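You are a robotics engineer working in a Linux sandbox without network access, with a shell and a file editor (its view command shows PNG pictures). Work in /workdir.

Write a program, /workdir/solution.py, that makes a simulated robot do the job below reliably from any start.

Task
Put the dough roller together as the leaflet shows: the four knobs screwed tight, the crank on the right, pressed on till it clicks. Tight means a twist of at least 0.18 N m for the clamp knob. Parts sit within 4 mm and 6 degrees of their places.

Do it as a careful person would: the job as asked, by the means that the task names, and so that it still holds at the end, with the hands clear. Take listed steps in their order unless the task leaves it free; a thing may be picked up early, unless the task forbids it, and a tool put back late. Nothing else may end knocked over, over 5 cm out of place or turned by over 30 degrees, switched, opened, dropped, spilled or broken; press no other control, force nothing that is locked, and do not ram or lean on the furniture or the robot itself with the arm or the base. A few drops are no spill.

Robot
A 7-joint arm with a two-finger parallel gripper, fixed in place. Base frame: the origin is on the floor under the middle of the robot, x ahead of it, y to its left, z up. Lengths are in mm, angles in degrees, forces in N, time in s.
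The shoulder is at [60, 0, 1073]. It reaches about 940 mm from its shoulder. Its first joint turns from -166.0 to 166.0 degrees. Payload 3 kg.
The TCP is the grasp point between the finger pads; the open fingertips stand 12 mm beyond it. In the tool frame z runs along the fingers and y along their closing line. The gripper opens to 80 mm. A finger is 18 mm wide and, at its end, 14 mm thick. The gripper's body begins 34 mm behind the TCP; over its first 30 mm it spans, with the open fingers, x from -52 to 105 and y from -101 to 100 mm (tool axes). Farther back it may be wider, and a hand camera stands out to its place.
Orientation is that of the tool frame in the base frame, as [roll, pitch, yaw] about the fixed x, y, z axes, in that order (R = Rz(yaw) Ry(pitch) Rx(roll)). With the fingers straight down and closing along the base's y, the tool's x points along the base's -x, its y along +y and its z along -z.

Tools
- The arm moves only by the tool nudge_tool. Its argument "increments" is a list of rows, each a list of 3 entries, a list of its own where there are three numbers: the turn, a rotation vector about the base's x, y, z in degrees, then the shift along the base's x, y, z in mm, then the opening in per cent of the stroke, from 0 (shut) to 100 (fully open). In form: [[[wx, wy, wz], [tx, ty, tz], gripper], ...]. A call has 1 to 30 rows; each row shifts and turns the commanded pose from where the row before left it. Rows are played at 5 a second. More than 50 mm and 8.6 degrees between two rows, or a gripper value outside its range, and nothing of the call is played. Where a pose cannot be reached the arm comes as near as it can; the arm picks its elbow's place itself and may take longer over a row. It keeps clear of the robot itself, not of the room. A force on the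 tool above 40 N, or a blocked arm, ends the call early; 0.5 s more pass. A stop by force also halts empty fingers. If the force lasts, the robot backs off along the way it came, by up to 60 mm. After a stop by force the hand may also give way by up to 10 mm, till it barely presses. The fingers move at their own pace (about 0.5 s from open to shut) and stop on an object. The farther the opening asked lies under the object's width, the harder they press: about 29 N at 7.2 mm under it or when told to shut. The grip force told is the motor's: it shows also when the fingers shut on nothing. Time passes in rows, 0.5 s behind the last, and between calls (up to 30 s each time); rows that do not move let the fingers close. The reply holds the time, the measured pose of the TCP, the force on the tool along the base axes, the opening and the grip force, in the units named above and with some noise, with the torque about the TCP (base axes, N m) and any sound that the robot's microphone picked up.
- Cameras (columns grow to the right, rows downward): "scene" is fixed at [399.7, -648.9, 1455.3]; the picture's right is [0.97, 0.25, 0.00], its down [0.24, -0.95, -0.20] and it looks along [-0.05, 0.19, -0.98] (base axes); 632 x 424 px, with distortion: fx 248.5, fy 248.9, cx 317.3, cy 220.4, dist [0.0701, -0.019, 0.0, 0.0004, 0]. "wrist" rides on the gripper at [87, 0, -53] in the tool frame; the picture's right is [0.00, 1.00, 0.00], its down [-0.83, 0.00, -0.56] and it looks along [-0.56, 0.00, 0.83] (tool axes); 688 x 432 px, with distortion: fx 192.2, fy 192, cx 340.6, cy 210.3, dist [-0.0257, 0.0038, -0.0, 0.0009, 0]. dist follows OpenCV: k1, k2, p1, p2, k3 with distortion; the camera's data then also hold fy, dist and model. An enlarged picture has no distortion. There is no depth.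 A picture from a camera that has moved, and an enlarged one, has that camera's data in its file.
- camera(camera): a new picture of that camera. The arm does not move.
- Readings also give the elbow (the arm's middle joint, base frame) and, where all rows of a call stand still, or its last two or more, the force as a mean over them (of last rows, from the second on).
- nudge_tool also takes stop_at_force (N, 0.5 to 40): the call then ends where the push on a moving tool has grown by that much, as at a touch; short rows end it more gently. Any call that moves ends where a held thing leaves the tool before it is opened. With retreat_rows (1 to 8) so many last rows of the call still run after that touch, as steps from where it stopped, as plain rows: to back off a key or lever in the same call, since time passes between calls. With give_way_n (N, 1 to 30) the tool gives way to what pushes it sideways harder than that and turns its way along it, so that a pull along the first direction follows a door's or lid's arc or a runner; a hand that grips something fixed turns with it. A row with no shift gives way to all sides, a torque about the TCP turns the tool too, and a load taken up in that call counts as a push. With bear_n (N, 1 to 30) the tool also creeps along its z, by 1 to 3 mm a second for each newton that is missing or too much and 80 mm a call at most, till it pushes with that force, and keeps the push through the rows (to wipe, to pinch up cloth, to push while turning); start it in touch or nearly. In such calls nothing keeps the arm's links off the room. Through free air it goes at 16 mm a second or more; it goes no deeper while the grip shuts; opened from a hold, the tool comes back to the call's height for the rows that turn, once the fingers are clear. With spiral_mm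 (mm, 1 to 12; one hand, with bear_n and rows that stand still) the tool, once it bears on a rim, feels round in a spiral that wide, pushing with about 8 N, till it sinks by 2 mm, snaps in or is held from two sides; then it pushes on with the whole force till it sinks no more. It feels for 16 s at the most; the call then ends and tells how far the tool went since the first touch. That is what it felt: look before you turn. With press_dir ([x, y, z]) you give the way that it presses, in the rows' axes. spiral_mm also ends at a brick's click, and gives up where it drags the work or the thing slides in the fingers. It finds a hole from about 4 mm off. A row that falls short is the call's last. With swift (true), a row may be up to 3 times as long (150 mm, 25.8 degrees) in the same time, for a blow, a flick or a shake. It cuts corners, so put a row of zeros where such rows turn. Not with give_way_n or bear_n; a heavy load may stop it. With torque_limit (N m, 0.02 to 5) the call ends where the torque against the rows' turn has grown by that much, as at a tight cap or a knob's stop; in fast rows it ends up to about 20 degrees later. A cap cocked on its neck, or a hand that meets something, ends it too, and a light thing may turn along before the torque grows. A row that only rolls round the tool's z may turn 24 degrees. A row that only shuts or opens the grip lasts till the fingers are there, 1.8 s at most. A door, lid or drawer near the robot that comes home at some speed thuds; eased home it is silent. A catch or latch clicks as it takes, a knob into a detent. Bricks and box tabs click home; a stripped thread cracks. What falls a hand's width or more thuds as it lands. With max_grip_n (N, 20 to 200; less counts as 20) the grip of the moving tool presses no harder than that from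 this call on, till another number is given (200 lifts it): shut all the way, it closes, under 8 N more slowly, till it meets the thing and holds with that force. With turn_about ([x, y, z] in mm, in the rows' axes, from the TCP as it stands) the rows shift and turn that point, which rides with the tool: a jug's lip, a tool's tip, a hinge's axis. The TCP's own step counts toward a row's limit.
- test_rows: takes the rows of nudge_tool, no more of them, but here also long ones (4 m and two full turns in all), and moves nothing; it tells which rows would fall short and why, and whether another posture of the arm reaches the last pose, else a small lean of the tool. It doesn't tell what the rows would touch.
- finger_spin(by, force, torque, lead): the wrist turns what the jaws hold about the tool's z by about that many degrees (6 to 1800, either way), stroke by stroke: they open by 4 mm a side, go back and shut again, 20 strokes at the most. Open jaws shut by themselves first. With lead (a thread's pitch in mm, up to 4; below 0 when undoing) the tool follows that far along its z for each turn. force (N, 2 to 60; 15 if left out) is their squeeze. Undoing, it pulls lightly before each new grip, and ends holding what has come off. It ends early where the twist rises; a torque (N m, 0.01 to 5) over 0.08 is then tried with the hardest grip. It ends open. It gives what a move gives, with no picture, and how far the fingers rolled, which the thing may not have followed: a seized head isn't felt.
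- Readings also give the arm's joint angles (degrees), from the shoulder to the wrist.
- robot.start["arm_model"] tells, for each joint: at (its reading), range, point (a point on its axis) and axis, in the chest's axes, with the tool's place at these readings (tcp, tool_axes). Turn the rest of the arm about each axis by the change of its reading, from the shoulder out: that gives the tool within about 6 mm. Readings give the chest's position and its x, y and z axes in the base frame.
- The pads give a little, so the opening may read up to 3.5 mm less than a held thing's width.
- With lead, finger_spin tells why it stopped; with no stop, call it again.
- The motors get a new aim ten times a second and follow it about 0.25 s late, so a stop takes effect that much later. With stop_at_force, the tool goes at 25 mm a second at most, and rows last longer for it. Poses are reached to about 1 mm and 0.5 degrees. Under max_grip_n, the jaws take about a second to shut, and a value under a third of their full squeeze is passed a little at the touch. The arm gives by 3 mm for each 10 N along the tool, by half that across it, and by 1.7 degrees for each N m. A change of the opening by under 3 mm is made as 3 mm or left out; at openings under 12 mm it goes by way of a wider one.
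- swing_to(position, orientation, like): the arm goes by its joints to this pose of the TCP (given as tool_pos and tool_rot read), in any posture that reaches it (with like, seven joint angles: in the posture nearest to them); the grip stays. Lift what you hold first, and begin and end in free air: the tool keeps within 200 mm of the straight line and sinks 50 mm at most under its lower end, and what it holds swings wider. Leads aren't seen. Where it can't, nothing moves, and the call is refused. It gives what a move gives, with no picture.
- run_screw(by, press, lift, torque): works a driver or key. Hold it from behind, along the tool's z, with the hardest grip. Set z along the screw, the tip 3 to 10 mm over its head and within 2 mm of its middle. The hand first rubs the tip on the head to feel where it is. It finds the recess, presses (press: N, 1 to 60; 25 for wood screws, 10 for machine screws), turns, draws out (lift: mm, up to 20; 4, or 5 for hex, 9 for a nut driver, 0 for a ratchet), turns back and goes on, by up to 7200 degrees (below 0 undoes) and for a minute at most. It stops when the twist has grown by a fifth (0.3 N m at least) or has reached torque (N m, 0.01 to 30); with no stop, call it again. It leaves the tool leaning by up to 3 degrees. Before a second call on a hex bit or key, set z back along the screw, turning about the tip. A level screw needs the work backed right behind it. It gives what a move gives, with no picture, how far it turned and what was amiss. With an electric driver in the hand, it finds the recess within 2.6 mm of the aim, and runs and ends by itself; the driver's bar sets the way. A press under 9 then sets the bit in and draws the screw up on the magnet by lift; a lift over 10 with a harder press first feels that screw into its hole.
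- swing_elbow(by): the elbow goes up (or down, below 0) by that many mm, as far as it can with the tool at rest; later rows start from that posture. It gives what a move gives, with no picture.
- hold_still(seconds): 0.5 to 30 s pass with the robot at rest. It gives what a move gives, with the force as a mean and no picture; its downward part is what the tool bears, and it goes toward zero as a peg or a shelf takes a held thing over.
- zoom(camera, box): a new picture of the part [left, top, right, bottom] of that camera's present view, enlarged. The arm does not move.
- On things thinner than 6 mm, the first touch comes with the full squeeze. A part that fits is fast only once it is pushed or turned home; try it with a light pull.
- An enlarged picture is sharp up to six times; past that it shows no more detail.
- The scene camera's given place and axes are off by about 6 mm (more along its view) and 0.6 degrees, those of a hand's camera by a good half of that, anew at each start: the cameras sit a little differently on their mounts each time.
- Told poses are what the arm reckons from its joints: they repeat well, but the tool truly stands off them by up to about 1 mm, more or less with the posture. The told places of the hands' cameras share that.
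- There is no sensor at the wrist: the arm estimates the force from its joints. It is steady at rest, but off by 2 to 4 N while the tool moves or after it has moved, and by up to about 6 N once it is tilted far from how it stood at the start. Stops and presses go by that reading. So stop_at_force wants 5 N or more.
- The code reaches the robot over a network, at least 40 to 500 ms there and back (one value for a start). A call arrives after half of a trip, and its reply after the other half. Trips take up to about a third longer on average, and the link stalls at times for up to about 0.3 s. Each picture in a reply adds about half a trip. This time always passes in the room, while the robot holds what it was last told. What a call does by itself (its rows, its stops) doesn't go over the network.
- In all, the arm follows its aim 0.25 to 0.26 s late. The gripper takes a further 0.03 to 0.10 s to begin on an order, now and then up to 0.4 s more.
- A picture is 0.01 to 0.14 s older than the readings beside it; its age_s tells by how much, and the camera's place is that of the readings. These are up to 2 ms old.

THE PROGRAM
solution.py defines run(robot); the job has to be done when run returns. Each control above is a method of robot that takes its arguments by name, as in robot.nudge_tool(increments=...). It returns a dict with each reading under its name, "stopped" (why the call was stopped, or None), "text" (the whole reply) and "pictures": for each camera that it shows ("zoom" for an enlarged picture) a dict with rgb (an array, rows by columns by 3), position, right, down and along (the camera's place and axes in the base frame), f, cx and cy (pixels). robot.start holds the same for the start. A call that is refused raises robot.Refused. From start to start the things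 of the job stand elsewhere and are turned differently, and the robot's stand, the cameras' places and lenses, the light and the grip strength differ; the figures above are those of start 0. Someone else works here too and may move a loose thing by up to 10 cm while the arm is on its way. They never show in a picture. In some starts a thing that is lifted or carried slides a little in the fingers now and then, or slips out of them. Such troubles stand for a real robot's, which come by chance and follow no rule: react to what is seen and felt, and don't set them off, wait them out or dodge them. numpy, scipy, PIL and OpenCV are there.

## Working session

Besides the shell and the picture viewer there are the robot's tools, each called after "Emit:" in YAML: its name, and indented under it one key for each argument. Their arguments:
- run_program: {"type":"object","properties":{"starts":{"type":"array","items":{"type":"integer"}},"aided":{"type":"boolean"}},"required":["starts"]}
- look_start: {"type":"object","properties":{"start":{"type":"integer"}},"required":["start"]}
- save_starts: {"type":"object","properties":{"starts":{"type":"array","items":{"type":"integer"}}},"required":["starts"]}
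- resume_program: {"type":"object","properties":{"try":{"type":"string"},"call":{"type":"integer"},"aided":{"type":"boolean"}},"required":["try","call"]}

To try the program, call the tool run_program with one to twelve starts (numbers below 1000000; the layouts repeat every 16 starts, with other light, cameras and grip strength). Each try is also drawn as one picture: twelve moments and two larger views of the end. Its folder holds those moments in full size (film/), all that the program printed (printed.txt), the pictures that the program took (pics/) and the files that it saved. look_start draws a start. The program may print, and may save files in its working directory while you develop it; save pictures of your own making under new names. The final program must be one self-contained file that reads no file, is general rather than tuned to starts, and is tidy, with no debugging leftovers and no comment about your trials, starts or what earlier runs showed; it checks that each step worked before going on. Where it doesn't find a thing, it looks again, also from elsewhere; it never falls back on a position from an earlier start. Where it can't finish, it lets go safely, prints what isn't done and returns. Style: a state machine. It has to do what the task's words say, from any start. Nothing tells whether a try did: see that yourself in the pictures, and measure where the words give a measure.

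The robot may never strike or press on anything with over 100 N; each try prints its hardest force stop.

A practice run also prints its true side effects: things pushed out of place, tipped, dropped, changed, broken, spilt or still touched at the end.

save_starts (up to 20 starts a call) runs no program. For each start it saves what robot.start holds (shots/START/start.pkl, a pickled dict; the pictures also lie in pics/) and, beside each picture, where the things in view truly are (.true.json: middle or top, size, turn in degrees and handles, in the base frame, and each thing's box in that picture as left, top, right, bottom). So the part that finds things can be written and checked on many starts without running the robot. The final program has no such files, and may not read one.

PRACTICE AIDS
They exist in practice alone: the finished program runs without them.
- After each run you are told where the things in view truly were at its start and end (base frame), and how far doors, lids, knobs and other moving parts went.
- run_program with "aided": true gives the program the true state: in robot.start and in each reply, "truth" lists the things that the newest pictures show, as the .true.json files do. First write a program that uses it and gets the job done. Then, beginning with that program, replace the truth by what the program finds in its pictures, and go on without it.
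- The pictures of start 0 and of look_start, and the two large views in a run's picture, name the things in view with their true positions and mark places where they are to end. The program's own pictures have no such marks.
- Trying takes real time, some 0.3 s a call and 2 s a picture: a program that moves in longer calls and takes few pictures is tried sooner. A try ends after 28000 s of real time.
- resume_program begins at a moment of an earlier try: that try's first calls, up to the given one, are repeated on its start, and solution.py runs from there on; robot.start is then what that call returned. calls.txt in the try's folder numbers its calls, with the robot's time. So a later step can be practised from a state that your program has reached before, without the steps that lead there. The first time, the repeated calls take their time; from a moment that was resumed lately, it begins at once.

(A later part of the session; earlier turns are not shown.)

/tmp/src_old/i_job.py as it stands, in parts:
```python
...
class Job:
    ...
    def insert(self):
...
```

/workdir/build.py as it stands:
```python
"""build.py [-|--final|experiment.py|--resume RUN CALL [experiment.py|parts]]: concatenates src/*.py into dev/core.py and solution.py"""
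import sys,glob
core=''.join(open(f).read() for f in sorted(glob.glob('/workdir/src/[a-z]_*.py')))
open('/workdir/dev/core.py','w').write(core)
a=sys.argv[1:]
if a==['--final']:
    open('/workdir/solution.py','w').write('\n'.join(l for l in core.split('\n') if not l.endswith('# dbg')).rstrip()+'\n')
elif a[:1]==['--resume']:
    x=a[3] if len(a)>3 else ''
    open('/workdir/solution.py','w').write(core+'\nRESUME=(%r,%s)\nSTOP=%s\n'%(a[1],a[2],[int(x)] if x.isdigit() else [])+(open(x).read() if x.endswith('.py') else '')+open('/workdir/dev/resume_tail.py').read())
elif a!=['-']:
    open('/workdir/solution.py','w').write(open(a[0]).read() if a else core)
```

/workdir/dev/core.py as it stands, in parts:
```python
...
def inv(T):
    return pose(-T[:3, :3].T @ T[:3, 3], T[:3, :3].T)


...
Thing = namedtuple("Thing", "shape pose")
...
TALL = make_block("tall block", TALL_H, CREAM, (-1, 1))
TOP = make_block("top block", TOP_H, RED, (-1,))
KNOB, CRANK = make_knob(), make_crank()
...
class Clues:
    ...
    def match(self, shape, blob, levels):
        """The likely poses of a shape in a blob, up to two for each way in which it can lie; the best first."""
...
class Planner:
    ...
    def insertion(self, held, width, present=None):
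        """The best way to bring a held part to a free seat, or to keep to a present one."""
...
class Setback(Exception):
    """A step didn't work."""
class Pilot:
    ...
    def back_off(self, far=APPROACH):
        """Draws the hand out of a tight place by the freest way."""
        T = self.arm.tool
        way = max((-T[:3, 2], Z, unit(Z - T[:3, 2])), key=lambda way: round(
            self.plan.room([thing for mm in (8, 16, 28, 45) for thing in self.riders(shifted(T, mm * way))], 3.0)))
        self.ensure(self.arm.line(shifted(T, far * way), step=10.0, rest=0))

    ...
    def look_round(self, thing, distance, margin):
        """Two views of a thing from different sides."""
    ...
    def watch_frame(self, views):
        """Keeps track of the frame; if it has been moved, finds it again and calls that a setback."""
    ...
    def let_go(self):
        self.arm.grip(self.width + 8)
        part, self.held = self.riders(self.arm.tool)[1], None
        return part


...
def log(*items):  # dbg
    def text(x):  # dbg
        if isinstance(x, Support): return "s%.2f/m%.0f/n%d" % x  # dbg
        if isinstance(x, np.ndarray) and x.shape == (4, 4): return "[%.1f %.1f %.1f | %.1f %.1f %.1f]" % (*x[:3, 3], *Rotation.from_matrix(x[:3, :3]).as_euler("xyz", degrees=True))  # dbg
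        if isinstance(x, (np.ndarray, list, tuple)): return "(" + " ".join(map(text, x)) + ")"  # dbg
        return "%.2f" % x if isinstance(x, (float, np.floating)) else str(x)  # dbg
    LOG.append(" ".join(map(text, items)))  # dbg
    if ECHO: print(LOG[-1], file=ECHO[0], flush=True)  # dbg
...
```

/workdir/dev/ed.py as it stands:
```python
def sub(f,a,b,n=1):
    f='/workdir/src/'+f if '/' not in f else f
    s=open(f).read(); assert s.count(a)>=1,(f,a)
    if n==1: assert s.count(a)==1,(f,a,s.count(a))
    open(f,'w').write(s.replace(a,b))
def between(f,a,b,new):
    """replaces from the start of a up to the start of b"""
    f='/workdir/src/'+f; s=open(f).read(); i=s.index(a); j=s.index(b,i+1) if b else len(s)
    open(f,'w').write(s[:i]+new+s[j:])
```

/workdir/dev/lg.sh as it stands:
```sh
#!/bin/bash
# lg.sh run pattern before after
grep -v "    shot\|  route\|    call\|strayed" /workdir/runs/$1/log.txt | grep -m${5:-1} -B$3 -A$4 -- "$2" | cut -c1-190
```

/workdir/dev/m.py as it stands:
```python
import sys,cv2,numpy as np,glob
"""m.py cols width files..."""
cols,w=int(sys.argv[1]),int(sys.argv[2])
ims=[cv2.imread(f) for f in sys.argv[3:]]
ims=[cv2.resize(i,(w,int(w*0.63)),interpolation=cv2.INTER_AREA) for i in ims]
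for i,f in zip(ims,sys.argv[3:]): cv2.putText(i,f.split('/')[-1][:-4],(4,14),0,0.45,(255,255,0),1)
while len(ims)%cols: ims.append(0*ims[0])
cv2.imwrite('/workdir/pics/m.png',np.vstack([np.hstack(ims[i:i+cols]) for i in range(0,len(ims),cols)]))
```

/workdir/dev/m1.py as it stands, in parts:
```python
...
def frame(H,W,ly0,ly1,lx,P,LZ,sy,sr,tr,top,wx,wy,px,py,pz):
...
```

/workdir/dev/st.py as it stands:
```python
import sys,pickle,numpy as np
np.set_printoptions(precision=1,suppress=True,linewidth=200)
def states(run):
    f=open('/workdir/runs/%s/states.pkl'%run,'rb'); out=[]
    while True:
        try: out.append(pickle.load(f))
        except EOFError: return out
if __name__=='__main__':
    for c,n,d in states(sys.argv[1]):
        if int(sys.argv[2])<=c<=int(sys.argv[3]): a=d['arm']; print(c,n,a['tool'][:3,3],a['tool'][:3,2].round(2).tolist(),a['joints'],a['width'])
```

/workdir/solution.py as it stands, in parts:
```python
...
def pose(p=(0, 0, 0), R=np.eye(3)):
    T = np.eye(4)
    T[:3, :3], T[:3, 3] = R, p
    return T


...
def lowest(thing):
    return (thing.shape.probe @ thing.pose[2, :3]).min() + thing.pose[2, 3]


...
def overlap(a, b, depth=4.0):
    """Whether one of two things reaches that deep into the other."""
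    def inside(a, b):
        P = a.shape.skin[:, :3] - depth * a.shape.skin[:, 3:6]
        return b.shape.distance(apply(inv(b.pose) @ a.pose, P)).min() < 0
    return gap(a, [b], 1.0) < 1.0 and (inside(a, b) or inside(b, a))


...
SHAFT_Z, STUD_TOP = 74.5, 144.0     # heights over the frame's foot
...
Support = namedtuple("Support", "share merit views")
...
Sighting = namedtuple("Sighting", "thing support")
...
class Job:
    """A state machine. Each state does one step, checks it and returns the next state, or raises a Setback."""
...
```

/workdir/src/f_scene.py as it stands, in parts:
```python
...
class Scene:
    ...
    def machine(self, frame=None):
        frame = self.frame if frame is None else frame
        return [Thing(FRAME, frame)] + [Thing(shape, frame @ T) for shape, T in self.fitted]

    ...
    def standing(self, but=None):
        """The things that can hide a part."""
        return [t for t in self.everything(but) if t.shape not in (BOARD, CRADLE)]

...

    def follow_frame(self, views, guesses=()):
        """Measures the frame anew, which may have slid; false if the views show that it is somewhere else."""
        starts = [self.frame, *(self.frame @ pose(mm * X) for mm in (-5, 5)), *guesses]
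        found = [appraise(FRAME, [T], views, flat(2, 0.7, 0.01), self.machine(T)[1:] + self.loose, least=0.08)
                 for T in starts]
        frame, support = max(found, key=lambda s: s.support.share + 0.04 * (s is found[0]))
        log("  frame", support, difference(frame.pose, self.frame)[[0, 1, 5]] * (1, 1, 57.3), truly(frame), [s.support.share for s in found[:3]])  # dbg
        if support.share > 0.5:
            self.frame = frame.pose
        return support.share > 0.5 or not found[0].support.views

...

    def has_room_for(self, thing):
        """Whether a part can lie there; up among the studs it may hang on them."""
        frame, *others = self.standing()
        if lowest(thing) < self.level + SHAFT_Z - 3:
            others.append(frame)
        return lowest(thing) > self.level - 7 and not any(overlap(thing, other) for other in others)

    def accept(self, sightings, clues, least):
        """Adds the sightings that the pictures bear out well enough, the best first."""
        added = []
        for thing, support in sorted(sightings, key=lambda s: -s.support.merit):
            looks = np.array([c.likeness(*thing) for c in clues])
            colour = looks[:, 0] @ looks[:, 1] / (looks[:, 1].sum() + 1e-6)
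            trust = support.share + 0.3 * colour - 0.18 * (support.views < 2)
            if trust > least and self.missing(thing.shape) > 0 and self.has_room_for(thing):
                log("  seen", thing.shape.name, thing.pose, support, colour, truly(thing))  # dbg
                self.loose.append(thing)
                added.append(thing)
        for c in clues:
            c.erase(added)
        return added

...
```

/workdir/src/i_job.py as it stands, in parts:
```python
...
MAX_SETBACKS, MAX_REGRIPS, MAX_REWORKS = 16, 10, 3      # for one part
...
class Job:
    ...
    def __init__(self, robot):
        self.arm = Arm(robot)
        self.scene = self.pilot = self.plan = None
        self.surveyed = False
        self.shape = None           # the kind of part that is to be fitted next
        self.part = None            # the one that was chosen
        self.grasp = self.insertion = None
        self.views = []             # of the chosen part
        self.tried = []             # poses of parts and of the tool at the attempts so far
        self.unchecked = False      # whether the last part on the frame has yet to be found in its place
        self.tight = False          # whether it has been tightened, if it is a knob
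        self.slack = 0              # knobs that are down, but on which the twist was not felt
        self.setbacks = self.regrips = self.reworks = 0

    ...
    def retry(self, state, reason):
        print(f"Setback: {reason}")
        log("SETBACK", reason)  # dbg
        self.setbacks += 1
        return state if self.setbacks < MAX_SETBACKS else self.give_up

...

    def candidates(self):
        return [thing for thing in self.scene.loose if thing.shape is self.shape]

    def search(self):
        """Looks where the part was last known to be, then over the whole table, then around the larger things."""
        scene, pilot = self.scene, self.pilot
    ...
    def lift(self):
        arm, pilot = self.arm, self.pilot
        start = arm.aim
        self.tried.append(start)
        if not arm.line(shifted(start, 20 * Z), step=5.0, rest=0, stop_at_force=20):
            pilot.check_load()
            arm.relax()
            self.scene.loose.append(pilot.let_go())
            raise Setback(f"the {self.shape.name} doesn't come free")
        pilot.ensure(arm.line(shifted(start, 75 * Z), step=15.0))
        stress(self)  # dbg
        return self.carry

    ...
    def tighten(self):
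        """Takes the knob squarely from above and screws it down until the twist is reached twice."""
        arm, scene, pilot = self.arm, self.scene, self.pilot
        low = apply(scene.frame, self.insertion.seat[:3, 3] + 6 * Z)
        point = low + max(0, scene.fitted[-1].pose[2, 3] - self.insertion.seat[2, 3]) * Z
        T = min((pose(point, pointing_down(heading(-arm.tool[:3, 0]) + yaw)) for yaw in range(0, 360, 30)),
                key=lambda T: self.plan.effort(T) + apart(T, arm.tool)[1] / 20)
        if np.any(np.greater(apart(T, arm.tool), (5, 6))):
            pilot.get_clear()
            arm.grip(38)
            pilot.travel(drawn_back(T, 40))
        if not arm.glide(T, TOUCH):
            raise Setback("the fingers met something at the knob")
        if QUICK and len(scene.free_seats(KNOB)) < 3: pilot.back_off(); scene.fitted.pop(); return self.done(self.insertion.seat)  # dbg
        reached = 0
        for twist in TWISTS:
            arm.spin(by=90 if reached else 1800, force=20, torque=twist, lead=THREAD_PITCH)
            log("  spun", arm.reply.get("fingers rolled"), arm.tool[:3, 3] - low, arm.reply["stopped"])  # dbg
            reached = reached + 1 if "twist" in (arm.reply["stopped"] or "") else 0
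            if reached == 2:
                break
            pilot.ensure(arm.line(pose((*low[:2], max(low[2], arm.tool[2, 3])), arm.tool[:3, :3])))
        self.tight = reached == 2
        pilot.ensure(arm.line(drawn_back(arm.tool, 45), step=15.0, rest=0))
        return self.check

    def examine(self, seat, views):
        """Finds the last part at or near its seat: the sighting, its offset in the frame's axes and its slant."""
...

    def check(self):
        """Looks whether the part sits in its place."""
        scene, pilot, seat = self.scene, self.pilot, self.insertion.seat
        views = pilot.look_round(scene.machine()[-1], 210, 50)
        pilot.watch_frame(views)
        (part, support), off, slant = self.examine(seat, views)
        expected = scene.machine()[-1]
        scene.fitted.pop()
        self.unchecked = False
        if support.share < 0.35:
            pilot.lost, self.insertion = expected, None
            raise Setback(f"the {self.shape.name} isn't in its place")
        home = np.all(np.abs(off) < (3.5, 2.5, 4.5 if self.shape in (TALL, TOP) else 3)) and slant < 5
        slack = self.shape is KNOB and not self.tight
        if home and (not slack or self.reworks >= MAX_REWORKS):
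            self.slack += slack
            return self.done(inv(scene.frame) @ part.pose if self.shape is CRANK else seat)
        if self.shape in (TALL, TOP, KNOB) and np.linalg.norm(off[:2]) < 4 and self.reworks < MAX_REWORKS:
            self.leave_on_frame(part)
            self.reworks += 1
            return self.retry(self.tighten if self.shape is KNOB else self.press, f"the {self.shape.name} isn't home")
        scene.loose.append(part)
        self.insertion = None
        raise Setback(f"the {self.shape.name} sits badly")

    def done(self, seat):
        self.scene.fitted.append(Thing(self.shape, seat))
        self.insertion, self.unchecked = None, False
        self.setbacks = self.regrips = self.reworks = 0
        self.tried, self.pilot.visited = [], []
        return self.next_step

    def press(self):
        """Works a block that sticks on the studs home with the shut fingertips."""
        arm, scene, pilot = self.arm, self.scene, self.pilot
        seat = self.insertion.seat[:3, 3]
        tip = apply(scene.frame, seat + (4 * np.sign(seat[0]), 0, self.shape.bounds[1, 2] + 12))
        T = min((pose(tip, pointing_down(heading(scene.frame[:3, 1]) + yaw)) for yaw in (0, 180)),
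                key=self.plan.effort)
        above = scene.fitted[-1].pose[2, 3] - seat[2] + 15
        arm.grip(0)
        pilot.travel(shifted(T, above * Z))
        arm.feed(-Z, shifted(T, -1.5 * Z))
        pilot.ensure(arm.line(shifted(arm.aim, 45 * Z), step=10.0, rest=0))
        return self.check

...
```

```bash
cd /workdir; grep -h -A3 "examined top block s0.37" runs/0[234]*/log.txt | cut -c1-150; cat > /tmp/e.py <<'EOF'
import sys; sys.path.insert(0,'/workdir/dev')
from ed import *
sub('f_scene.py','''        if support.share > 0.5:
            self.frame = frame.pose
''','''        if support.share > 0.5 and support.merit > 50:      # a glimpse of it isn't enough to go by
            self.frame = frame.pose
''')
between('i_job.py','    def check(self):','    def press(self):','''    def check(self):
        """Looks whether the part sits in its place; if not, it is worked home or looked at from elsewhere."""
        scene, pilot, shape, seat = self.scene, self.pilot, self.shape, self.insertion.seat
        views = pilot.look_round(scene.machine()[-1], 210, 50)
        pilot.watch_frame(views)
        (part, support), off, slant = self.examine(seat, views)
        seen = support.share > 0.35
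        if seen:
            scene.fitted[-1] = Thing(shape, inv(scene.frame) @ part.pose)
        home = np.all(np.abs(off) < (3.5, 2.5, 4 if shape in (TALL, TOP) else 3)) and slant < 5
        if home and support.share > 0.5 and (self.tight or shape is not KNOB):
            return self.done
        on_studs = seen and shape in (TALL, TOP, KNOB) and np.linalg.norm(off[:2]) < 4
        if self.reworks < (MAX_REWORKS if on_studs else 1):
            self.reworks += 1
            remedy = self.tighten if shape is KNOB else self.press
            return self.retry(remedy if on_studs else self.check, f"the {shape.name} isn't home")
        if shape is KNOB and (seen or self.tight):      # on its thread it can't be lifted off
            self.slack += 1
            return self.done
        part = scene.machine()[-1]
        scene.fitted.pop()
        self.insertion, self.unchecked, self.reworks = None, False, 0
        if not seen:
            pilot.lost = part
            raise Setback(f"the {shape.name} isn't in its place")
        scene.loose.append(part)
        raise Setback(f"the {shape.name} sits badly")

    def done(self):
        """Notes that the part is in its place."""
        if self.shape is not CRANK:
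            self.scene.fitted[-1] = Thing(self.shape, self.insertion.seat)
        self.insertion, self.unchecked = None, False
        self.setbacks = self.regrips = self.reworks = 0
        self.tried, self.pilot.visited = [], []
        return self.next_step

''')
sub('i_job.py','pilot.back_off(); scene.fitted.pop(); return self.done(self.insertion.seat)  # dbg','pilot.back_off(); return self.done  # dbg')
sub('i_job.py','''            self.scene.loose.append(pilot.let_go())
            raise Setback(f"the {self.shape.name} doesn't come free")''','''            self.scene.loose.append(pilot.let_go())
            self.setbacks += 4
            raise Setback(f"the {self.shape.name} doesn't come free")''')
sub('i_job.py',"# knobs that are down, but on which the twist was not felt","# knobs that are on their studs, but weren't found to be down and tight")
EOF
python3 /tmp/e.py; grep -n "def leave_on_frame" -A4 src/i_job.py; grep -n "self.done\|leave_on_frame" src/*.py
```

```text
  examined top block s0.37/m-48/n2 (-1.43 -0.03 1.21) 1.07 err(-3.9 1.4 1.2)
    shot 49 check
    shot 50 check
STATE next_step 458.60 cpu 83 wall 517
350:    def leave_on_frame(self, part):
351-        self.scene.fitted.append(Thing(part.shape, inv(self.scene.frame) @ part.pose))
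352-        self.unchecked, self.tight = True, False
353-
354-    def tighten(self):
src/i_job.py:344:        self.leave_on_frame(self.pilot.let_go())
src/i_job.py:350:    def leave_on_frame(self, part):
src/i_job.py:367:        if QUICK and len(scene.free_seats(KNOB)) < 3: pilot.back_off(); return self.done  # dbg
src/i_job.py:408:            return self.done
src/i_job.py:416:            return self.done
src/i_job.py:462:            self.leave_on_frame(pilot.lost)
```

```bash
cd /workdir; grep -c "didn't close on the top" runs/*/printed.txt | grep -v ":0"; for d in $(grep -l "didn't close on the top" runs/*/log.txt); do echo $d; grep -v "    shot\|  route\|    call\|strayed" $d | grep -m1 -B4 -A16 "didn't close on the top" | grep -v "seen [kctp][nral]" | cut -c1-150; done
```

```text
runs/026_start20/printed.txt:1
runs/045_start50/printed.txt:1
runs/045_start54/printed.txt:1
runs/049_start59/printed.txt:1
runs/049_start62/printed.txt:1
runs/026_start20/log.txt
  grasp 1.81 [0.0 0.0 9.0 | 180.0 0.0 90.0] 16 36
STATE pick 675.20 cpu 96 wall 1163
  last look s0.98/m159/n1 (0.41 0.27) err(0.3 0.7 0.1)
  gripped (0.78 -0.06 0.04) 0.00 of 16
SETBACK the fingers didn't close on the top block
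STATE recover 690.90 cpu 96 wall 1177
STATE next_step 693.90 cpu 96 wall 1179
STATE search 693.90 cpu 96 wall 1179
  seen top block [478.2 228.2 757.9 | 0.3 -0.2 139.5] s0.97/m386/n2 0.98 err(0.2 0.2 -0.1)
  seen top block [585.5 268.1 758.4 | 0.3 0.1 140.9] s0.88/m323/n2 0.92 err(-0.5 0.1 0.4)
STATE choose 700.40 cpu 99 wall 1189
  seen top block [478.1 228.0 758.4 | -0.2 0.1 139.3] s0.97/m368/n2 0.93 err(0.1 0.0 0.4)
  grasp 1.88 [0.0 0.0 6.0 | 180.0 0.0 180.0] 76 80.00
STATE pick 709.00 cpu 101 wall 1200
  last look s0.92/m162/n1 (0.91 0.24) err(0.1 0.0 0.4)
  gripped (-0.29 0.23 -0.37) 75.70 of 76
```

```bash
cd /workdir; python3 build.py; cat >> solution.py <<'EOF'

QUICK = True
_examine, _seen = Job.examine, Counter()
def examine(self, seat, views):
    s, off, slant = _examine(self, seat, views)
    key = len(self.scene.fitted); _seen[key] += 1
    if key in (1, 2, 7, 11) and _seen[key] == 1 or key == 5 and _seen[key] <= 2:
        log("  FAKE offset"); off = off + (5, 0, 0)
    if key in (3, 4) and _seen[key] == 1:
        log("  FAKE unseen"); s = Sighting(s.thing, Support(0.2, 0, 2))
    return s, off, slant
Job.examine = examine
EOF
python3 -c "import solution"
```

```text
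(no output)
```

Emit:
run_program:
  starts: [56,59]
  aided: true

```text
start 56: the program ran to its end; ended at 1091 s after 759 calls; force stops 6, the hardest at 40 N; side effects: none; picture: runs/050_start56/film.png
truly, at the start (base frame, mm): roller frame middle [127.0, 584.0, 812.0], turned 164.0 degrees; drive roller middle [-100.0, 590.0, 768.0], turned -12.0 degrees; plain roller middle [-180.0, 599.0, 768.0], turned -12.0 degrees; tall bearing block middle [485.0, 716.0, 769.0], turned -155.0 degrees; top bearing block middle [377.0, 496.0, 758.0], turned -166.0 degrees; tall bearing block middle [372.0, 676.0, 769.0], turned -65.0 degrees; top bearing block middle [412.0, 581.0, 758.0], turned 63.0 degrees; clamp knob middle [481.0, 505.0, 758.0], turned -2.0 degrees; clamp knob middle [535.0, 504.0, 758.0], turned -2.0 degrees; clamp knob middle [490.0, 607.0, 758.0], turned 81.0 degrees; clamp knob middle [537.0, 562.0, 758.0], turned -2.0 degrees; crank middle [550.0, 675.0, 755.0], turned -100.0 degrees; roller cradle middle [-140.0, 600.0, 747.0], turned -12.0 degrees
truly, at the end (base frame, mm): roller frame middle [127.0, 584.0, 812.0], turned 164.0 degrees; drive roller middle [118.0, 587.0, 815.0], turned 74.0 degrees; plain roller middle [126.0, 584.0, 857.0], turned -106.0 degrees; tall bearing block middle [212.0, 561.0, 836.0], turned -15.0 degrees; top bearing block middle [104.0, 436.0, 748.0], turned -53.0 degrees; tall bearing block middle [43.0, 608.0, 836.0], turned -15.0 degrees; top bearing block middle [244.0, 531.0, 748.0], turned 159.0 degrees; clamp knob middle [481.0, 505.0, 758.0], turned -2.0 degrees; clamp knob middle [535.0, 504.0, 758.0], turned -2.0 degrees; clamp knob middle [490.0, 607.0, 758.0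], turned 81.0 degrees; clamp knob middle [537.0, 562.0, 758.0], turned -2.0 degrees; crank middle [550.0, 675.0, 755.0], turned -100.0 degrees; leaflet middle [222.0, 993.0, 873.0], turned -1.0 degrees; roller cradle middle [-140.0, 600.0, 747.0], turned -12.0 degrees
Setback: the drive roller isn't home
Setback: the tall block isn't home
Setback: the tall block isn't home
Setback: the plain roller isn't home
Setback: the top block isn't home
Setback: the top block sits badly
Setback: the top block isn't home
Setback: the top block isn't home
Setback: the top block isn't home
Setback: the top block sits badly
Setback: the top block isn't home
Setback: the top block isn't home
Setback: the top block isn't home
Setback: the top block sits badly
Setback: the top block has slipped out of the fingers
Setback: the top block isn't home
Setback: the top block isn't home
Setback: there is no way to take the top block
Setback: there is no way to take the top block
Setback: there is no way to take the top block
Setback: there is no way to take the top block
Setback: there is no way to take the top block
Setback: there is no way to take the top block
Setback: there is no way to take the top block
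Setback: there is no way to take the top block
Setback: there is no way to take the top block
Setback: there is no way to take the top block
Setback: there is no way to take the top block
Setback: there is no way to take the top block
Setback: there is no way to take the top block
Setback: there is no way to take the top block
Setback: there is no way to take the top block
Setback: there is no way to take the top block
Not done: fitting 1 x top block, fitting 4 x knob, fitting 1 x crank.
cpu 179 wall 1773

start 59: the program ran to its end; ended at 1307 s after 738 calls; force stops 1, the hardest at 40 N; side effects: wj upper1 on the floor; picture: runs/050_start59/film.png
truly, at the start (base frame, mm): roller frame middle [242.0, 550.0, 812.0], turned 19.0 degrees; drive roller middle [101.0, 817.0, 768.0], turned -29.0 degrees; plain roller middle [27.0, 847.0, 768.0], turned -29.0 degrees; tall bearing block middle [477.0, 515.0, 769.0], turned -9.0 degrees; top bearing block middle [375.0, 403.0, 758.0], turned -45.0 degrees; tall bearing block middle [499.0, 449.0, 769.0], turned -45.0 degrees; top bearing block middle [448.0, 383.0, 758.0], turned 83.0 degrees; clamp knob middle [425.0, 303.0, 758.0], turned -45.0 degrees; clamp knob middle [483.0, 288.0, 758.0], turned 127.0 degrees; clamp knob middle [524.0, 404.0, 758.0], turned -19.0 degrees; clamp knob middle [594.0, 328.0, 750.0], turned -145.0 degrees; crank middle [613.0, 411.0, 759.0], turned 130.0 degrees
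truly, at the end (base frame, mm): roller frame middle [242.0, 550.0, 812.0], turned 20.0 degrees; drive roller middle [252.0, 554.0, 815.0], turned -70.0 degrees; plain roller middle [242.0, 550.0, 857.0], turned 109.0 degrees; tall bearing block middle [325.0, 580.0, 836.0], turned 20.0 degrees; top bearing block middle [174.0, 525.0, 884.0], turned 105.0 degrees; tall bearing block middle [159.0, 521.0, 836.0], turned -160.0 degrees; clamp knob middle [425.0, 303.0, 758.0], turned -45.0 degrees; clamp knob middle [483.0, 288.0, 758.0], turned 127.0 degrees; clamp knob middle [524.0, 404.0, 758.0], turned -19.0 degrees; clamp knob middle [594.0, 328.0, 750.0], turned -145.0 degrees; crank middle [613.0, 411.0, 759.0], turned 131.0 degrees; leaflet middle [573.0, 827.0, 873.0], turned -51.0 degrees; roller cradle middle [67.0, 837.0, 747.0], turned -29.0 degrees
Setback: the drive roller isn't home
Setback: the tall block isn't home
Setback: the tall block isn't home
Setback: the plain roller isn't home
Setback: the top block isn't home
Setback: the top block sits badly
Setback: the top block isn't home
Setback: the top block isn't home
Setback: the top block isn't home
Setback: the top block sits badly
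Setback: the top block isn't home
Setback: the top block isn't home
Setback: the top block isn't home
Setback: the top block sits badly
Setback: there is no way to take the top block
Setback: there is no way to take the top block
Setback: there is no way to take the top block
Setback: the top block isn't home
Setback: the top block isn't in its place
Setback: no top block is to be seen
Not done: fitting 2 x top block, fitting 4 x knob, fitting 1 x crank.
cpu 205 wall 2387
```

```bash
cd /workdir; dev/lg.sh 050_start56 "sits badly" 1 75 | grep -v "seen [kc]\|feel (" | cut -c1-175
```

```text
  FAKE offset
SETBACK the top block sits badly
STATE recover 389.00 cpu 68 wall 523
STATE next_step 390.50 cpu 68 wall 524
STATE choose 390.50 cpu 68 wall 524
  seen top block [412.0 581.2 757.9 | 0.2 0.3 63.3] s0.99/m362/n2 0.93 err(-0.0 0.2 -0.1)
  grasp [0.0 0.0 9.0 | 180.0 0.0 90.0] 16 36
STATE pick 399.90 cpu 72 wall 536
  last look s0.99/m162/n1 (0.86 0.08) err(-0.0 0.2 -0.1) (60.10 40.50 -1.50 95.60 1.60 44.40 84.60)
  gripped (0.50 -0.59 0.10) 15.70 of 16
STATE lift 424.00 cpu 73 wall 554
STATE carry 426.90 cpu 73 wall 559
  in hand s0.95/m130/n1 s0.95/m130/n1 moved (-0.14 0.83 0.43 -0.15 -0.29 -0.02) w 15.70 err(0.6 1.0 -0.3)
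  insertion [88.0 0.0 126.5 | 0.0 0.0 180.0] 18 [41.2 608.7 875.7 | -179.8 -0.3 74.5]
  frame s0.91/m403/n1 (0.28 -0.03 0.06) err(-0.1 0.4 -0.1) (0.91 0.60 0.58)
STATE align 436.30 cpu 73 wall 585
  in hand s0.97/m134/n1 s0.97/m134/n1 moved (0.20 0.00 -0.11 -0.10 0.00 0.03) w 15.70 err(0.0 0.0 -0.1)
STATE slide_on 439.90 cpu 74 wall 594
  entered -4.11 (-0.70 0.60 2.20) None
  fed 3.79 (-0.30 -1.20 9.90) None
STATE release 444.20 cpu 74 wall 602
STATE check 448.20 cpu 74 wall 608
  frame s0.95/m102/n1 (-0.43 -0.05 -0.08) err(-0.5 0.4 -0.1) (0.95 0.91 0.77)
  examined top block s0.70/m186/n2 (0.20 0.61 20.97) 0.73 err(-0.6 -0.7 0.4)
SETBACK the top block isn't home
STATE press 454.30 cpu 74 wall 614
  fed 22.72 (-0.60 -1.70 2.10) stopped in row 5: the force on the tool changed by as much as was asked; the commanded pose now lies on the row's line, as far along as the tool
  STOP nudge_tool {'increments': [[[0.0, 0.0, 0.0], [0.48682780640004353, 1.1828349745538844, 0.0], 0.0]]} t: 467.8 | tool_pos: [36.5, 609.8, 909.4] | tool_rot: [-180.0, 0.1, 
STATE check 470.30 cpu 74 wall 665
  frame s0.87/m468/n2 (0.12 0.49 -0.03) err(-0.4 0.9 -0.1) (0.87 0.86 0.86)
  examined top block s0.93/m279/n2 (0.60 -0.27 20.33) 0.37 err(-0.7 0.8 -0.3)
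SETBACK the top block isn't home
STATE press 476.20 cpu 75 wall 672
  fed 22.32 (0.50 0.30 3.90) stopped in row 6: the force on the tool changed by as much as was asked; the commanded pose now lies on the row's line, as far along as the tool g
  STOP nudge_tool {'increments': [[[0.0, 0.0, 0.0], [1.2482084878660515, -0.307067158052746, 0.0], 0.0]]} t: 490.7 | tool_pos: [38.1, 611.7, 909.2] | tool_rot: [180.0, -0.1, -
STATE check 493.20 cpu 75 wall 726
  frame s0.89/m369/n2 (-0.24 -0.09 -0.10) err(-0.6 0.8 -0.1) (0.89 0.68 0.73)
  examined top block s0.95/m278/n2 (-0.14 -0.73 20.24) 0.20 err(-0.0 1.1 -0.4)
SETBACK the top block isn't home
STATE press 499.40 cpu 76 wall 733
  fed 22.52 (0.10 -1.10 0.80) stopped in row 6: the force on the tool changed by as much as was asked; the commanded pose now lies on the row's line, as far along as the tool 
  STOP nudge_tool {'increments': [[[0.0, 0.0, 0.0], [0.48682780640004353, 1.1828349745538844, 0.0], 0.0]]} t: 513.2 | tool_pos: [36.7, 610.5, 909.3] | tool_rot: [180.0, -0.1, 
STATE check 515.70 cpu 76 wall 779
  frame s0.94/m397/n2 (-0.26 -0.35 0.07) err(-0.9 0.5 -0.1) (0.94 0.80 0.74)
  examined top block s0.86/m259/n2 (0.11 -0.53 20.55) 0.61 err(-0.6 -0.4 -0.1)
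SETBACK the top block sits badly
STATE recover 522.00 cpu 76 wall 786
STATE next_step 523.50 cpu 76 wall 787
STATE choose 523.50 cpu 76 wall 787
  seen top block [41.7 608.4 886.9 | 0.2 -1.0 -15.1] s0.86/m261/n2 0.87 err(-0.3 -0.6 -0.1)
  grasp [0.0 0.0 9.0 | 180.0 0.0 90.0] 16 36
STATE pick 529.00 cpu 81 wall 798
  last look s0.94/m146/n1 (0.91 0.52) err(-0.3 -0.6 -0.1) (91.80 17.30 0.30 112.40 -1.20 50.30 -162.00)
```

```bash
cd /workdir; grep -m1 -A22 "fed 22.72" runs/050_start56/log.txt | cut -c1-620 | awk 'NR<6 || NR>10' | head -16; dev/lg.sh 050_start59 "SETBACK there is no way" 6 60 | grep -v "seen [kc]\|feel (\|STATE \(rec\|next\)" | cut -c1-150
```

```text
  fed 22.72 (-0.60 -1.70 2.10) stopped in row 5: the force on the tool changed by as much as was asked; the commanded pose now lies on the row's line, as far along as the tool got
    feel (0.00 0.00 0.00) (-0.55 0.15 1.40) (-0.50 -2.00 4.10)
    feel (0.30 0.66 0.00) (0.15 0.85 1.40) (-1.30 -1.80 5.90)
    feel (0.98 -0.34 0.00) (0.45 0.35 1.30) (-1.60 -0.10 6.20)
    feel (0.13 -1.26 0.00) (0.45 -1.15 1.30) (-0.60 -0.50 7.10)
    call 327
  route up 0.00 down 0.00 to [31.5 598.5 1037.0 | -180.0 15.0 -133.2]
  route up 0.00 down 0.00 to [99.5 670.8 1010.5 | -180.0 -25.0 -133.2]
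  frame s0.87/m468/n2 (0.12 0.49 -0.03) err(-0.4 0.9 -0.1) (0.87 0.86 0.86)
  examined top block s0.93/m279/n2 (0.60 -0.27 20.33) 0.37 err(-0.7 0.8 -0.3)
    shot 59 check
    shot 60 check
SETBACK the top block isn't home
STATE press 476.20 cpu 75 wall 672
    call 333
  route up 0.00 down 39.94 to [38.0 609.5 923.6 | -180.0 0.0 -105.5]
STATE choose 954.40 cpu 87 wall 1903
  seen top block [326.1 580.4 887.1 | -0.3 0.3 -160.3] s0.97/m288/n2 0.99 err(1.1 0.4 0.1)
SETBACK there is no way to take the top block
STATE choose 974.00 cpu 95 wall 1920
  seen top block [325.9 580.3 887.1 | 0.1 -0.1 -160.5] s0.95/m279/n2 0.99 err(0.9 0.3 0.1)
SETBACK there is no way to take the top block
STATE choose 990.20 cpu 101 wall 1934
  seen top block [326.0 580.3 887.3 | -0.4 0.4 -160.4] s0.86/m256/n2 1.00 err(1.0 0.3 0.3)
SETBACK there is no way to take the top block
STATE choose 1010.70 cpu 108 wall 1950
  seen top block [326.0 579.9 886.8 | 0.1 1.0 -160.4] s0.86/m247/n2 0.99 err(1.0 -0.1 -0.2)
  grasp [0.0 0.0 6.0 | 180.0 0.0 180.0] 76 80.00
STATE pick 1018.60 cpu 111 wall 1958
  last look s0.96/m49/n1 (0.53 0.39) err(0.6 -0.3 0.7) (72.60 23.80 -7.70 106.40 3.10 49.90 -136.00)
  gripped (0.43 -0.31 -0.39) 76.00 of 76
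STATE lift 1036.30 cpu 111 wall 1970
STATE carry 1039.90 cpu 111 wall 1977
  in hand s0.41/m-11/n1 s0.42/m-9/n1 moved (-0.28 -0.08 0.04 0.11 -2.41 0.07) w 76.00 err(0.2 0.8 0.2)
  insertion [-88.0 0.0 126.5 | 0.0 0.0 0.0] 0 [159.4 520.9 873.0 | 179.9 -2.4 -160.4]
  frame s0.90/m282/n1 (0.05 0.60 -0.06) err(0.9 1.0 0.0) (0.90 0.62 0.59)
STATE align 1048.00 cpu 112 wall 1992
  in hand s0.44/m-2/n1 s0.63/m51/n1 moved (3.66 0.03 5.29 -0.07 34.31 0.04) w 76.00 err(-2.6 -1.3 -5.2)
  in hand s0.53/m13/n1 s0.52/m20/n1 moved (-0.38 -0.04 0.00 0.07 2.66 -0.05) w 76.00 err(0.4 0.6 -5.4)
STATE slide_on 1063.70 cpu 113 wall 2026
  entered -2.84 (-1.30 0.90 2.50) None
  fed 25.96 (0.00 1.40 -0.60) stopped in row 2: the force on the tool changed by as much as was asked; the commanded pose now lies on the row's line, 
  fed 18.46 (-0.50 2.00 -1.90) stopped in row 3: the force on the tool changed by as much as was asked; the commanded pose now lies on the row's line,
STATE release 1101.70 cpu 114 wall 2159
  HEARD heard: thud, thud
STATE check 1106.80 cpu 114 wall 2166
```

```bash
cd /workdir; grep -m1 "  STOP" runs/050_start56/log.txt | cut -c100-700; python3 - <<'EOF'
import re,glob,collections,numpy as np,sys
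sys.path.insert(0,'dev')
from st import states
D=collections.defaultdict(list)
for f in glob.glob('runs/03[29]*/log.txt')+glob.glob('runs/04[68]*/log.txt')+glob.glob('runs/050*/log.txt'):
    S=iter(states(f.split('/')[1]))
    for l in open(f):
        if l.startswith('    call'): s=next(S)[2]['job']['shape']
        m=re.match(r'  in hand s([\d.]+)\S+ s([\d.]+)\S+ moved \((.*?)\) w (\S+) (?:err\((.*?)\))?',l)
        if m: mv=np.array(m[3].split(),float); D[s[1],round(float(m[4])/10)].append((max(float(m[1]),float(m[2])),round(np.linalg.norm(mv[:3])),round(mv[4]),round(np.linalg.norm(np.array((m[5] or '0').split(),float)),1)))
for k in sorted(D): print(k,len(D[k]),'median',np.median([x[0] for x in D[k]]).round(2),' '.join('%.2f/%d/%d°/e%.1f'%x for x in sorted(D[k])[:5]),'| big',' '.join('%.2f/%d/%d°/e%.1f'%x for x in sorted(D[k],key=lambda x:-abs(x[2]))[:3]))
EOF
```

```text
 0.0]]} t: 467.8 | tool_pos: [36.5, 609.8, 909.4] | tool_rot: [-180.0, 0.1, -105.2] | contact_force: [0.1, -2.5, 4.0] | wrist_torque: [0.28, -0.01, -0.14] | gripper_width: 0.0 | grip_force: 0.0 | joint angles: [92.2, 22.2, 0.0, 113.8, 0.0, 44.0, 17.4] | elbow: [52.0, 196.0, 1335.0] | joints allow a turn about the tool's z of: [110.0, -260.0] | chest position: [0.1, -0.0, 1073.1] | chest axes: [[1.0, 0.0, 0.0], [0.0, 1.0, 0.0], [0.0, 0.0, 1.0]] | stops so far: 1, the hardest at 40 N | stopped in row 1: the force on the tool passed its limit at 40 N (the readings are from after the stop); the com
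('crank', 2) 24 median 0.86 0.74/1/0°/e1.0 0.74/1/0°/e1.1 0.76/1/1°/e1.4 0.77/0/-1°/e2.5 0.78/0/0°/e1.7 | big 0.87/1/-1°/e1.3 0.89/1/1°/e0.8 0.82/0/-1°/e0.7
('crank', 6) 31 median 0.85 0.71/5/-5°/e1.1 0.72/0/0°/e1.8 0.74/1/1°/e0.6 0.75/0/0°/e1.5 0.77/0/1°/e0.5 | big 0.71/5/-5°/e1.1 0.86/4/4°/e1.0 0.85/1/1°/e1.7
('drive roller', 4) 56 median 0.86 0.77/1/0°/e2.0 0.78/1/0°/e0.9 0.80/1/0°/e1.0 0.80/1/0°/e1.4 0.81/0/0°/e1.4 | big 0.84/1/-1°/e1.0 0.81/0/1°/e0.7 0.83/1/1°/e0.6
('knob', 2) 174 median 0.77 0.30/0/2°/e0.7 0.45/0/0°/e0.9 0.48/0/0°/e0.6 0.49/0/0°/e1.6 0.54/0/0°/e0.6 | big 0.85/9/-15°/e1.3 0.63/3/-12°/e0.3 0.72/1/-10°/e94.8
('knob', 3) 50 median 0.76 0.52/0/0°/e0.7 0.57/0/0°/e0.8 0.59/0/0°/e1.6 0.61/0/0°/e1.0 0.62/0/0°/e1.1 | big 0.75/5/-12°/e0.6 0.69/1/2°/e2.1 0.73/1/1°/e0.6
('plain roller', 4) 56 median 0.86 0.78/1/0°/e1.0 0.79/0/0°/e1.0 0.80/0/0°/e0.3 0.80/0/0°/e0.8 0.80/1/1°/e0.7 | big 0.84/1/1°/e1.1 0.82/1/-1°/e0.3 0.85/0/1°/e0.3
('tall block', 2) 108 median 0.94 0.62/1/2°/e1.4 0.78/0/0°/e0.1 0.80/1/0°/e0.5 0.83/1/0°/e0.5 0.85/0/0°/e0.6 | big 0.62/1/2°/e1.4 0.97/0/-1°/e1.1 0.99/1/-1°/e2.5
('tall block', 8) 8 median 0.94 0.79/0/0°/e0.7 0.83/0/0°/e0.6 0.84/0/0°/e0.4 0.92/0/0°/e0.9 0.95/0/0°/e0.9 | big 0.95/0/0°/e0.9 0.83/0/0°/e0.6 0.98/1/0°/e0.5
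('top block', 2) 101 median 0.95 0.75/7/8°/e1.1 0.91/1/-1°/e1.7 0.91/4/-2°/e4.7 0.92/0/0°/e1.1 0.92/0/0°/e1.1 | big 0.75/7/8°/e1.1 0.95/2/-2°/e0.4 0.91/4/-2°/e4.7
('top block', 8) 37 median 0.94 0.42/0/-2°/e0.8 0.46/1/1°/e1.5 0.53/0/3°/e5.4 0.53/4/3°/e26.9 0.60/1/2°/e26.6 | big 0.63/6/34°/e6.0 0.65/5/29°/e4.9 0.53/0/3°/e5.4
```

```bash
cd /workdir; grep -h -A1 "in hand s0.[3-6].*w 7" runs/050_start5[69]/log.txt runs/048*/log.txt | cut -c1-130 | grep -v "^--"; cd runs/050_start59; python3 ../../dev/m.py 3 520 $(ls s*_held.jpg s*_align.jpg | tail -3) $(ls ../050_start56/s*_held.jpg ../050_start56/s*_align.jpg | tail -3)
```

```text
  in hand s0.43/m-5/n1 s0.46/m3/n1 moved (0.00 0.23 1.02 -0.14 1.09 0.03) w 76.00 err(-1.3 0.6 -0.3)
    shot 91 held
  in hand s0.43/m-5/n1 s0.65/m58/n1 moved (2.71 -0.07 4.74 0.08 28.69 -0.01) w 76.00 err(1.5 -0.9 -4.6)
    shot 92 align
  in hand s0.60/m24/n1 s0.54/m27/n1 moved (1.01 -0.02 -0.36 0.02 1.55 0.12) w 76.00 err(-14.3 3.5 -22.1)
    shot 94 align
  in hand s0.41/m-11/n1 s0.42/m-9/n1 moved (-0.28 -0.08 0.04 0.11 -2.41 0.07) w 76.00 err(0.2 0.8 0.2)
    shot 86 held
  in hand s0.44/m-2/n1 s0.63/m51/n1 moved (3.66 0.03 5.29 -0.07 34.31 0.04) w 76.00 err(-2.6 -1.3 -5.2)
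    shot 87 align
  in hand s0.53/m13/n1 s0.52/m20/n1 moved (-0.38 -0.04 0.00 0.07 2.66 -0.05) w 76.00 err(0.4 0.6 -5.4)
    shot 88 align
```

View /workdir/pics/m.png

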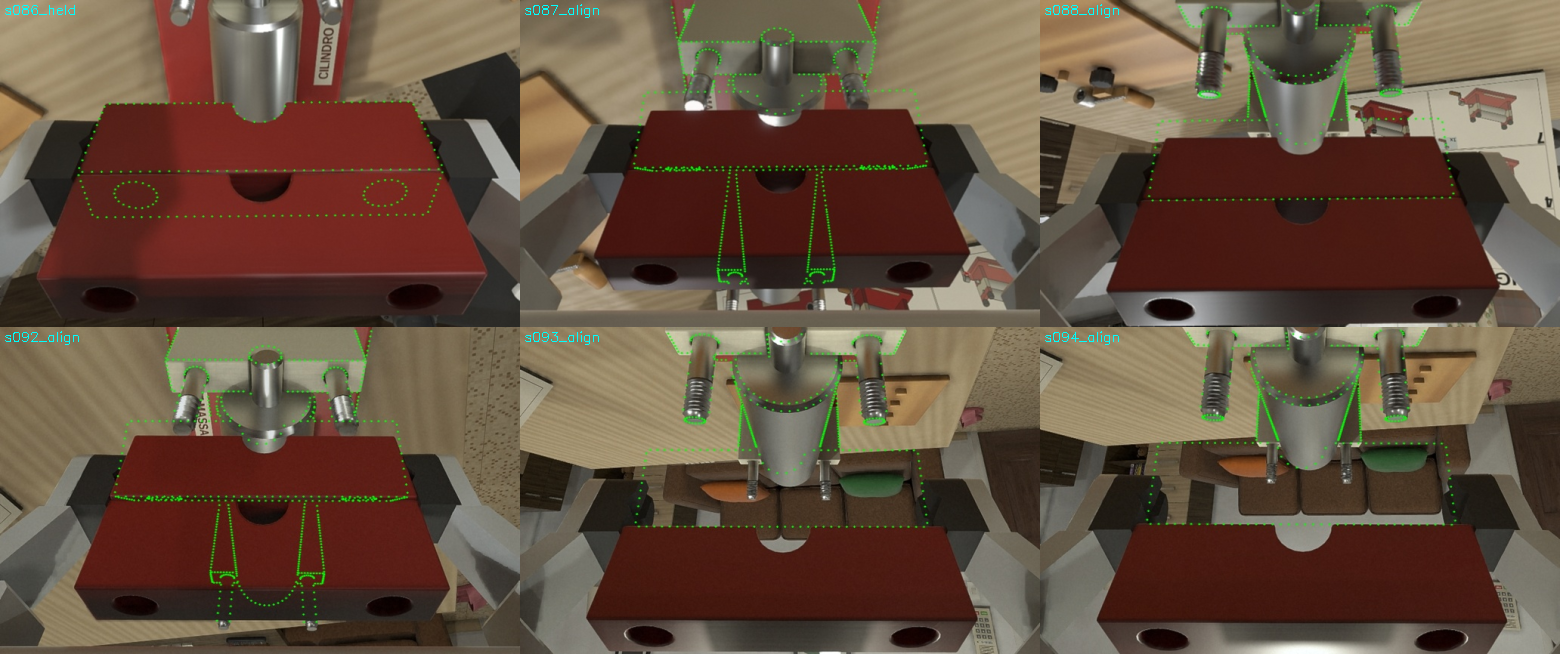

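```bash
cd /workdir; tail -12 solution.py > dev/inject_check.py; cat > /tmp/e.py <<'EOF'
import sys; sys.path.insert(0,'/workdir/dev')
from ed import *
sub('i_job.py','''    def candidates(self):
        return [thing for thing in self.scene.loose if thing.shape is self.shape]
''','''    def candidates(self):
        """The loose parts of the kind needed; one that is up on the frame has to come off first."""
        parts = [thing for thing in self.scene.loose if thing.shape is self.shape]
        return [thing for thing in parts if thing.pose[2, 3] > self.scene.level + SHAFT_Z - 10] or parts
''')
EOF
python3 /tmp/e.py; cat dev/inject_check.py | head -3; python3 build.py; sed -i 's/if key in (1, 2, 7, 11) and _seen\[key\] == 1 or key == 5 and _seen\[key\] <= 2:/if key in (7, 11) and _seen[key] == 1 or key in (2, 4, 5) and _seen[key] <= 2:/; s/if key in (3, 4) and/if key in (3,) and/' dev/inject_check.py; cat dev/inject_check.py >> solution.py; tail -14 solution.py; python3 -c "import solution"
```

```text
QUICK = True
_examine, _seen = Job.examine, Counter()
    plain(Tap())  # dbg
    print(cpu())  # dbg

QUICK = True
_examine, _seen = Job.examine, Counter()
def examine(self, seat, views):
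    s, off, slant = _examine(self, seat, views)
    key = len(self.scene.fitted); _seen[key] += 1
    if key in (7, 11) and _seen[key] == 1 or key in (2, 4, 5) and _seen[key] <= 2:
        log("  FAKE offset"); off = off + (5, 0, 0)
    if key in (3,) and _seen[key] == 1:
        log("  FAKE unseen"); s = Sighting(s.thing, Support(0.2, 0, 2))
    return s, off, slant
Job.examine = examine
```

Emit:
run_program:
  starts: [56,59]
  aided: true

```text
start 56: the program ran to its end; ended at 928 s after 606 calls; force stops 0; side effects: none; picture: runs/051_start56/film.png
truly, at the start (base frame, mm): roller frame middle [127.0, 584.0, 812.0], turned 164.0 degrees; drive roller middle [-100.0, 590.0, 768.0], turned -12.0 degrees; plain roller middle [-180.0, 599.0, 768.0], turned -12.0 degrees; tall bearing block middle [485.0, 716.0, 769.0], turned -155.0 degrees; top bearing block middle [377.0, 496.0, 758.0], turned -166.0 degrees; tall bearing block middle [372.0, 676.0, 769.0], turned -65.0 degrees; top bearing block middle [412.0, 581.0, 758.0], turned 63.0 degrees; clamp knob middle [481.0, 505.0, 758.0], turned -2.0 degrees; clamp knob middle [535.0, 504.0, 758.0], turned -2.0 degrees; clamp knob middle [490.0, 607.0, 758.0], turned 81.0 degrees; clamp knob middle [537.0, 562.0, 758.0], turned -2.0 degrees; crank middle [550.0, 675.0, 755.0], turned -100.0 degrees; roller cradle middle [-140.0, 600.0, 747.0], turned -12.0 degrees
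truly, at the end (base frame, mm): roller frame middle [127.0, 584.0, 812.0], turned 164.0 degrees; drive roller middle [119.0, 587.0, 815.0], turned 75.0 degrees; plain roller middle [126.0, 585.0, 857.0], turned -106.0 degrees; tall bearing block middle [213.0, 561.0, 836.0], turned -15.0 degrees; top bearing block middle [377.0, 496.0, 758.0], turned -166.0 degrees; tall bearing block middle [43.0, 608.0, 836.0], turned -16.0 degrees; top bearing block middle [412.0, 581.0, 758.0], turned 63.0 degrees; clamp knob middle [481.0, 505.0, 758.0], turned -2.0 degrees; clamp knob middle [535.0, 504.0, 758.0], turned -2.0 degrees; clamp knob middle [490.0, 607.0, 758.0], turned 81.0 degrees; clamp knob middle [537.0, 562.0, 758.0], turned -2.0 degrees; crank middle [550.0, 675.0, 755.0], turned -100.0 degrees; leaflet middle [222.0, 993.0, 873.0], turned -1.0 degrees; roller cradle middle [-140.0, 600.0, 747.0], turned -12.0 degrees
Setback: the tall block isn't home
Setback: the tall block sits badly
Setback: the tall block isn't home
Setback: the plain roller isn't home
Setback: the plain roller sits badly
Setback: the plain roller isn't where it was seen
Setback: no plain roller is to be seen
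Setback: no plain roller is to be seen
Setback: no plain roller is to be seen
Setback: no plain roller is to be seen
Not done: fitting 1 x plain roller, fitting 2 x top block, fitting 4 x knob, fitting 1 x crank.
cpu 305 wall 1148

start 59: the program ran to its end; ended at 1175 s after 577 calls; force stops 0; side effects: none; picture: runs/051_start59/film.png
truly, at the start (base frame, mm): roller frame middle [242.0, 550.0, 812.0], turned 19.0 degrees; drive roller middle [101.0, 817.0, 768.0], turned -29.0 degrees; plain roller middle [27.0, 847.0, 768.0], turned -29.0 degrees; tall bearing block middle [477.0, 515.0, 769.0], turned -9.0 degrees; top bearing block middle [375.0, 403.0, 758.0], turned -45.0 degrees; tall bearing block middle [499.0, 449.0, 769.0], turned -45.0 degrees; top bearing block middle [448.0, 383.0, 758.0], turned 83.0 degrees; clamp knob middle [425.0, 303.0, 758.0], turned -45.0 degrees; clamp knob middle [483.0, 288.0, 758.0], turned 127.0 degrees; clamp knob middle [524.0, 404.0, 758.0], turned -19.0 degrees; clamp knob middle [594.0, 328.0, 750.0], turned -145.0 degrees; crank middle [613.0, 411.0, 759.0], turned 130.0 degrees
truly, at the end (base frame, mm): roller frame middle [242.0, 550.0, 812.0], turned 19.0 degrees; drive roller middle [251.0, 553.0, 815.0], turned -71.0 degrees; plain roller middle [241.0, 551.0, 857.0], turned 109.0 degrees; tall bearing block middle [325.0, 580.0, 836.0], turned 20.0 degrees; top bearing block middle [375.0, 403.0, 758.0], turned -45.0 degrees; tall bearing block middle [159.0, 521.0, 836.0], turned 20.0 degrees; top bearing block middle [448.0, 383.0, 758.0], turned 83.0 degrees; clamp knob middle [425.0, 303.0, 758.0], turned -45.0 degrees; clamp knob middle [483.0, 288.0, 758.0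], turned 127.0 degrees; clamp knob middle [524.0, 404.0, 758.0], turned -19.0 degrees; clamp knob middle [594.0, 328.0, 750.0], turned -145.0 degrees; crank middle [613.0, 411.0, 759.0], turned 130.0 degrees; leaflet middle [573.0, 827.0, 873.0], turned -51.0 degrees; roller cradle middle [67.0, 837.0, 747.0], turned -29.0 degrees
Setback: the tall block isn't home
Setback: the tall block sits badly
Setback: the tall block isn't home
Setback: the plain roller isn't home
Setback: the plain roller sits badly
Setback: the plain roller isn't where it was seen
Setback: no plain roller is to be seen
Setback: no plain roller is to be seen
Setback: no plain roller is to be seen
Setback: no plain roller is to be seen
Not done: fitting 1 x plain roller, fitting 2 x top block, fitting 4 x knob, fitting 1 x crank.
cpu 341 wall 1368
```

```bash
cd /workdir; cat > /tmp/e.py <<'EOF'
import sys; sys.path.insert(0,'/workdir/dev')
from ed import *
between('f_scene.py','    def has_room_for(','    def accept(','''    def has_room_for(self, thing):
        """Whether a part can lie there; up on the frame it may hang on the studs or lie in the grooves."""
        others = [t for t in self.standing() if t.shape is thing.shape or not self.on_frame(thing)]
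        return lowest(thing) > self.level - 7 and not any(overlap(thing, other) for other in others)

''')
sub('f_scene.py','''    def follow_frame(self''','''    def on_frame(self, thing):
        return thing.pose[2, 3] > self.level + SHAFT_Z - 10

    def follow_frame(self''')
sub('i_job.py','if thing.pose[2, 3] > self.scene.level + SHAFT_Z - 10] or parts','if self.scene.on_frame(thing)] or parts')
EOF
python3 /tmp/e.py; python3 build.py; sed -i 's/key in (2, 4, 5)/key in (1, 4, 5)/' dev/inject_check.py; cat dev/inject_check.py >> solution.py; python3 -c "import solution"
```

```text
(no output)
```

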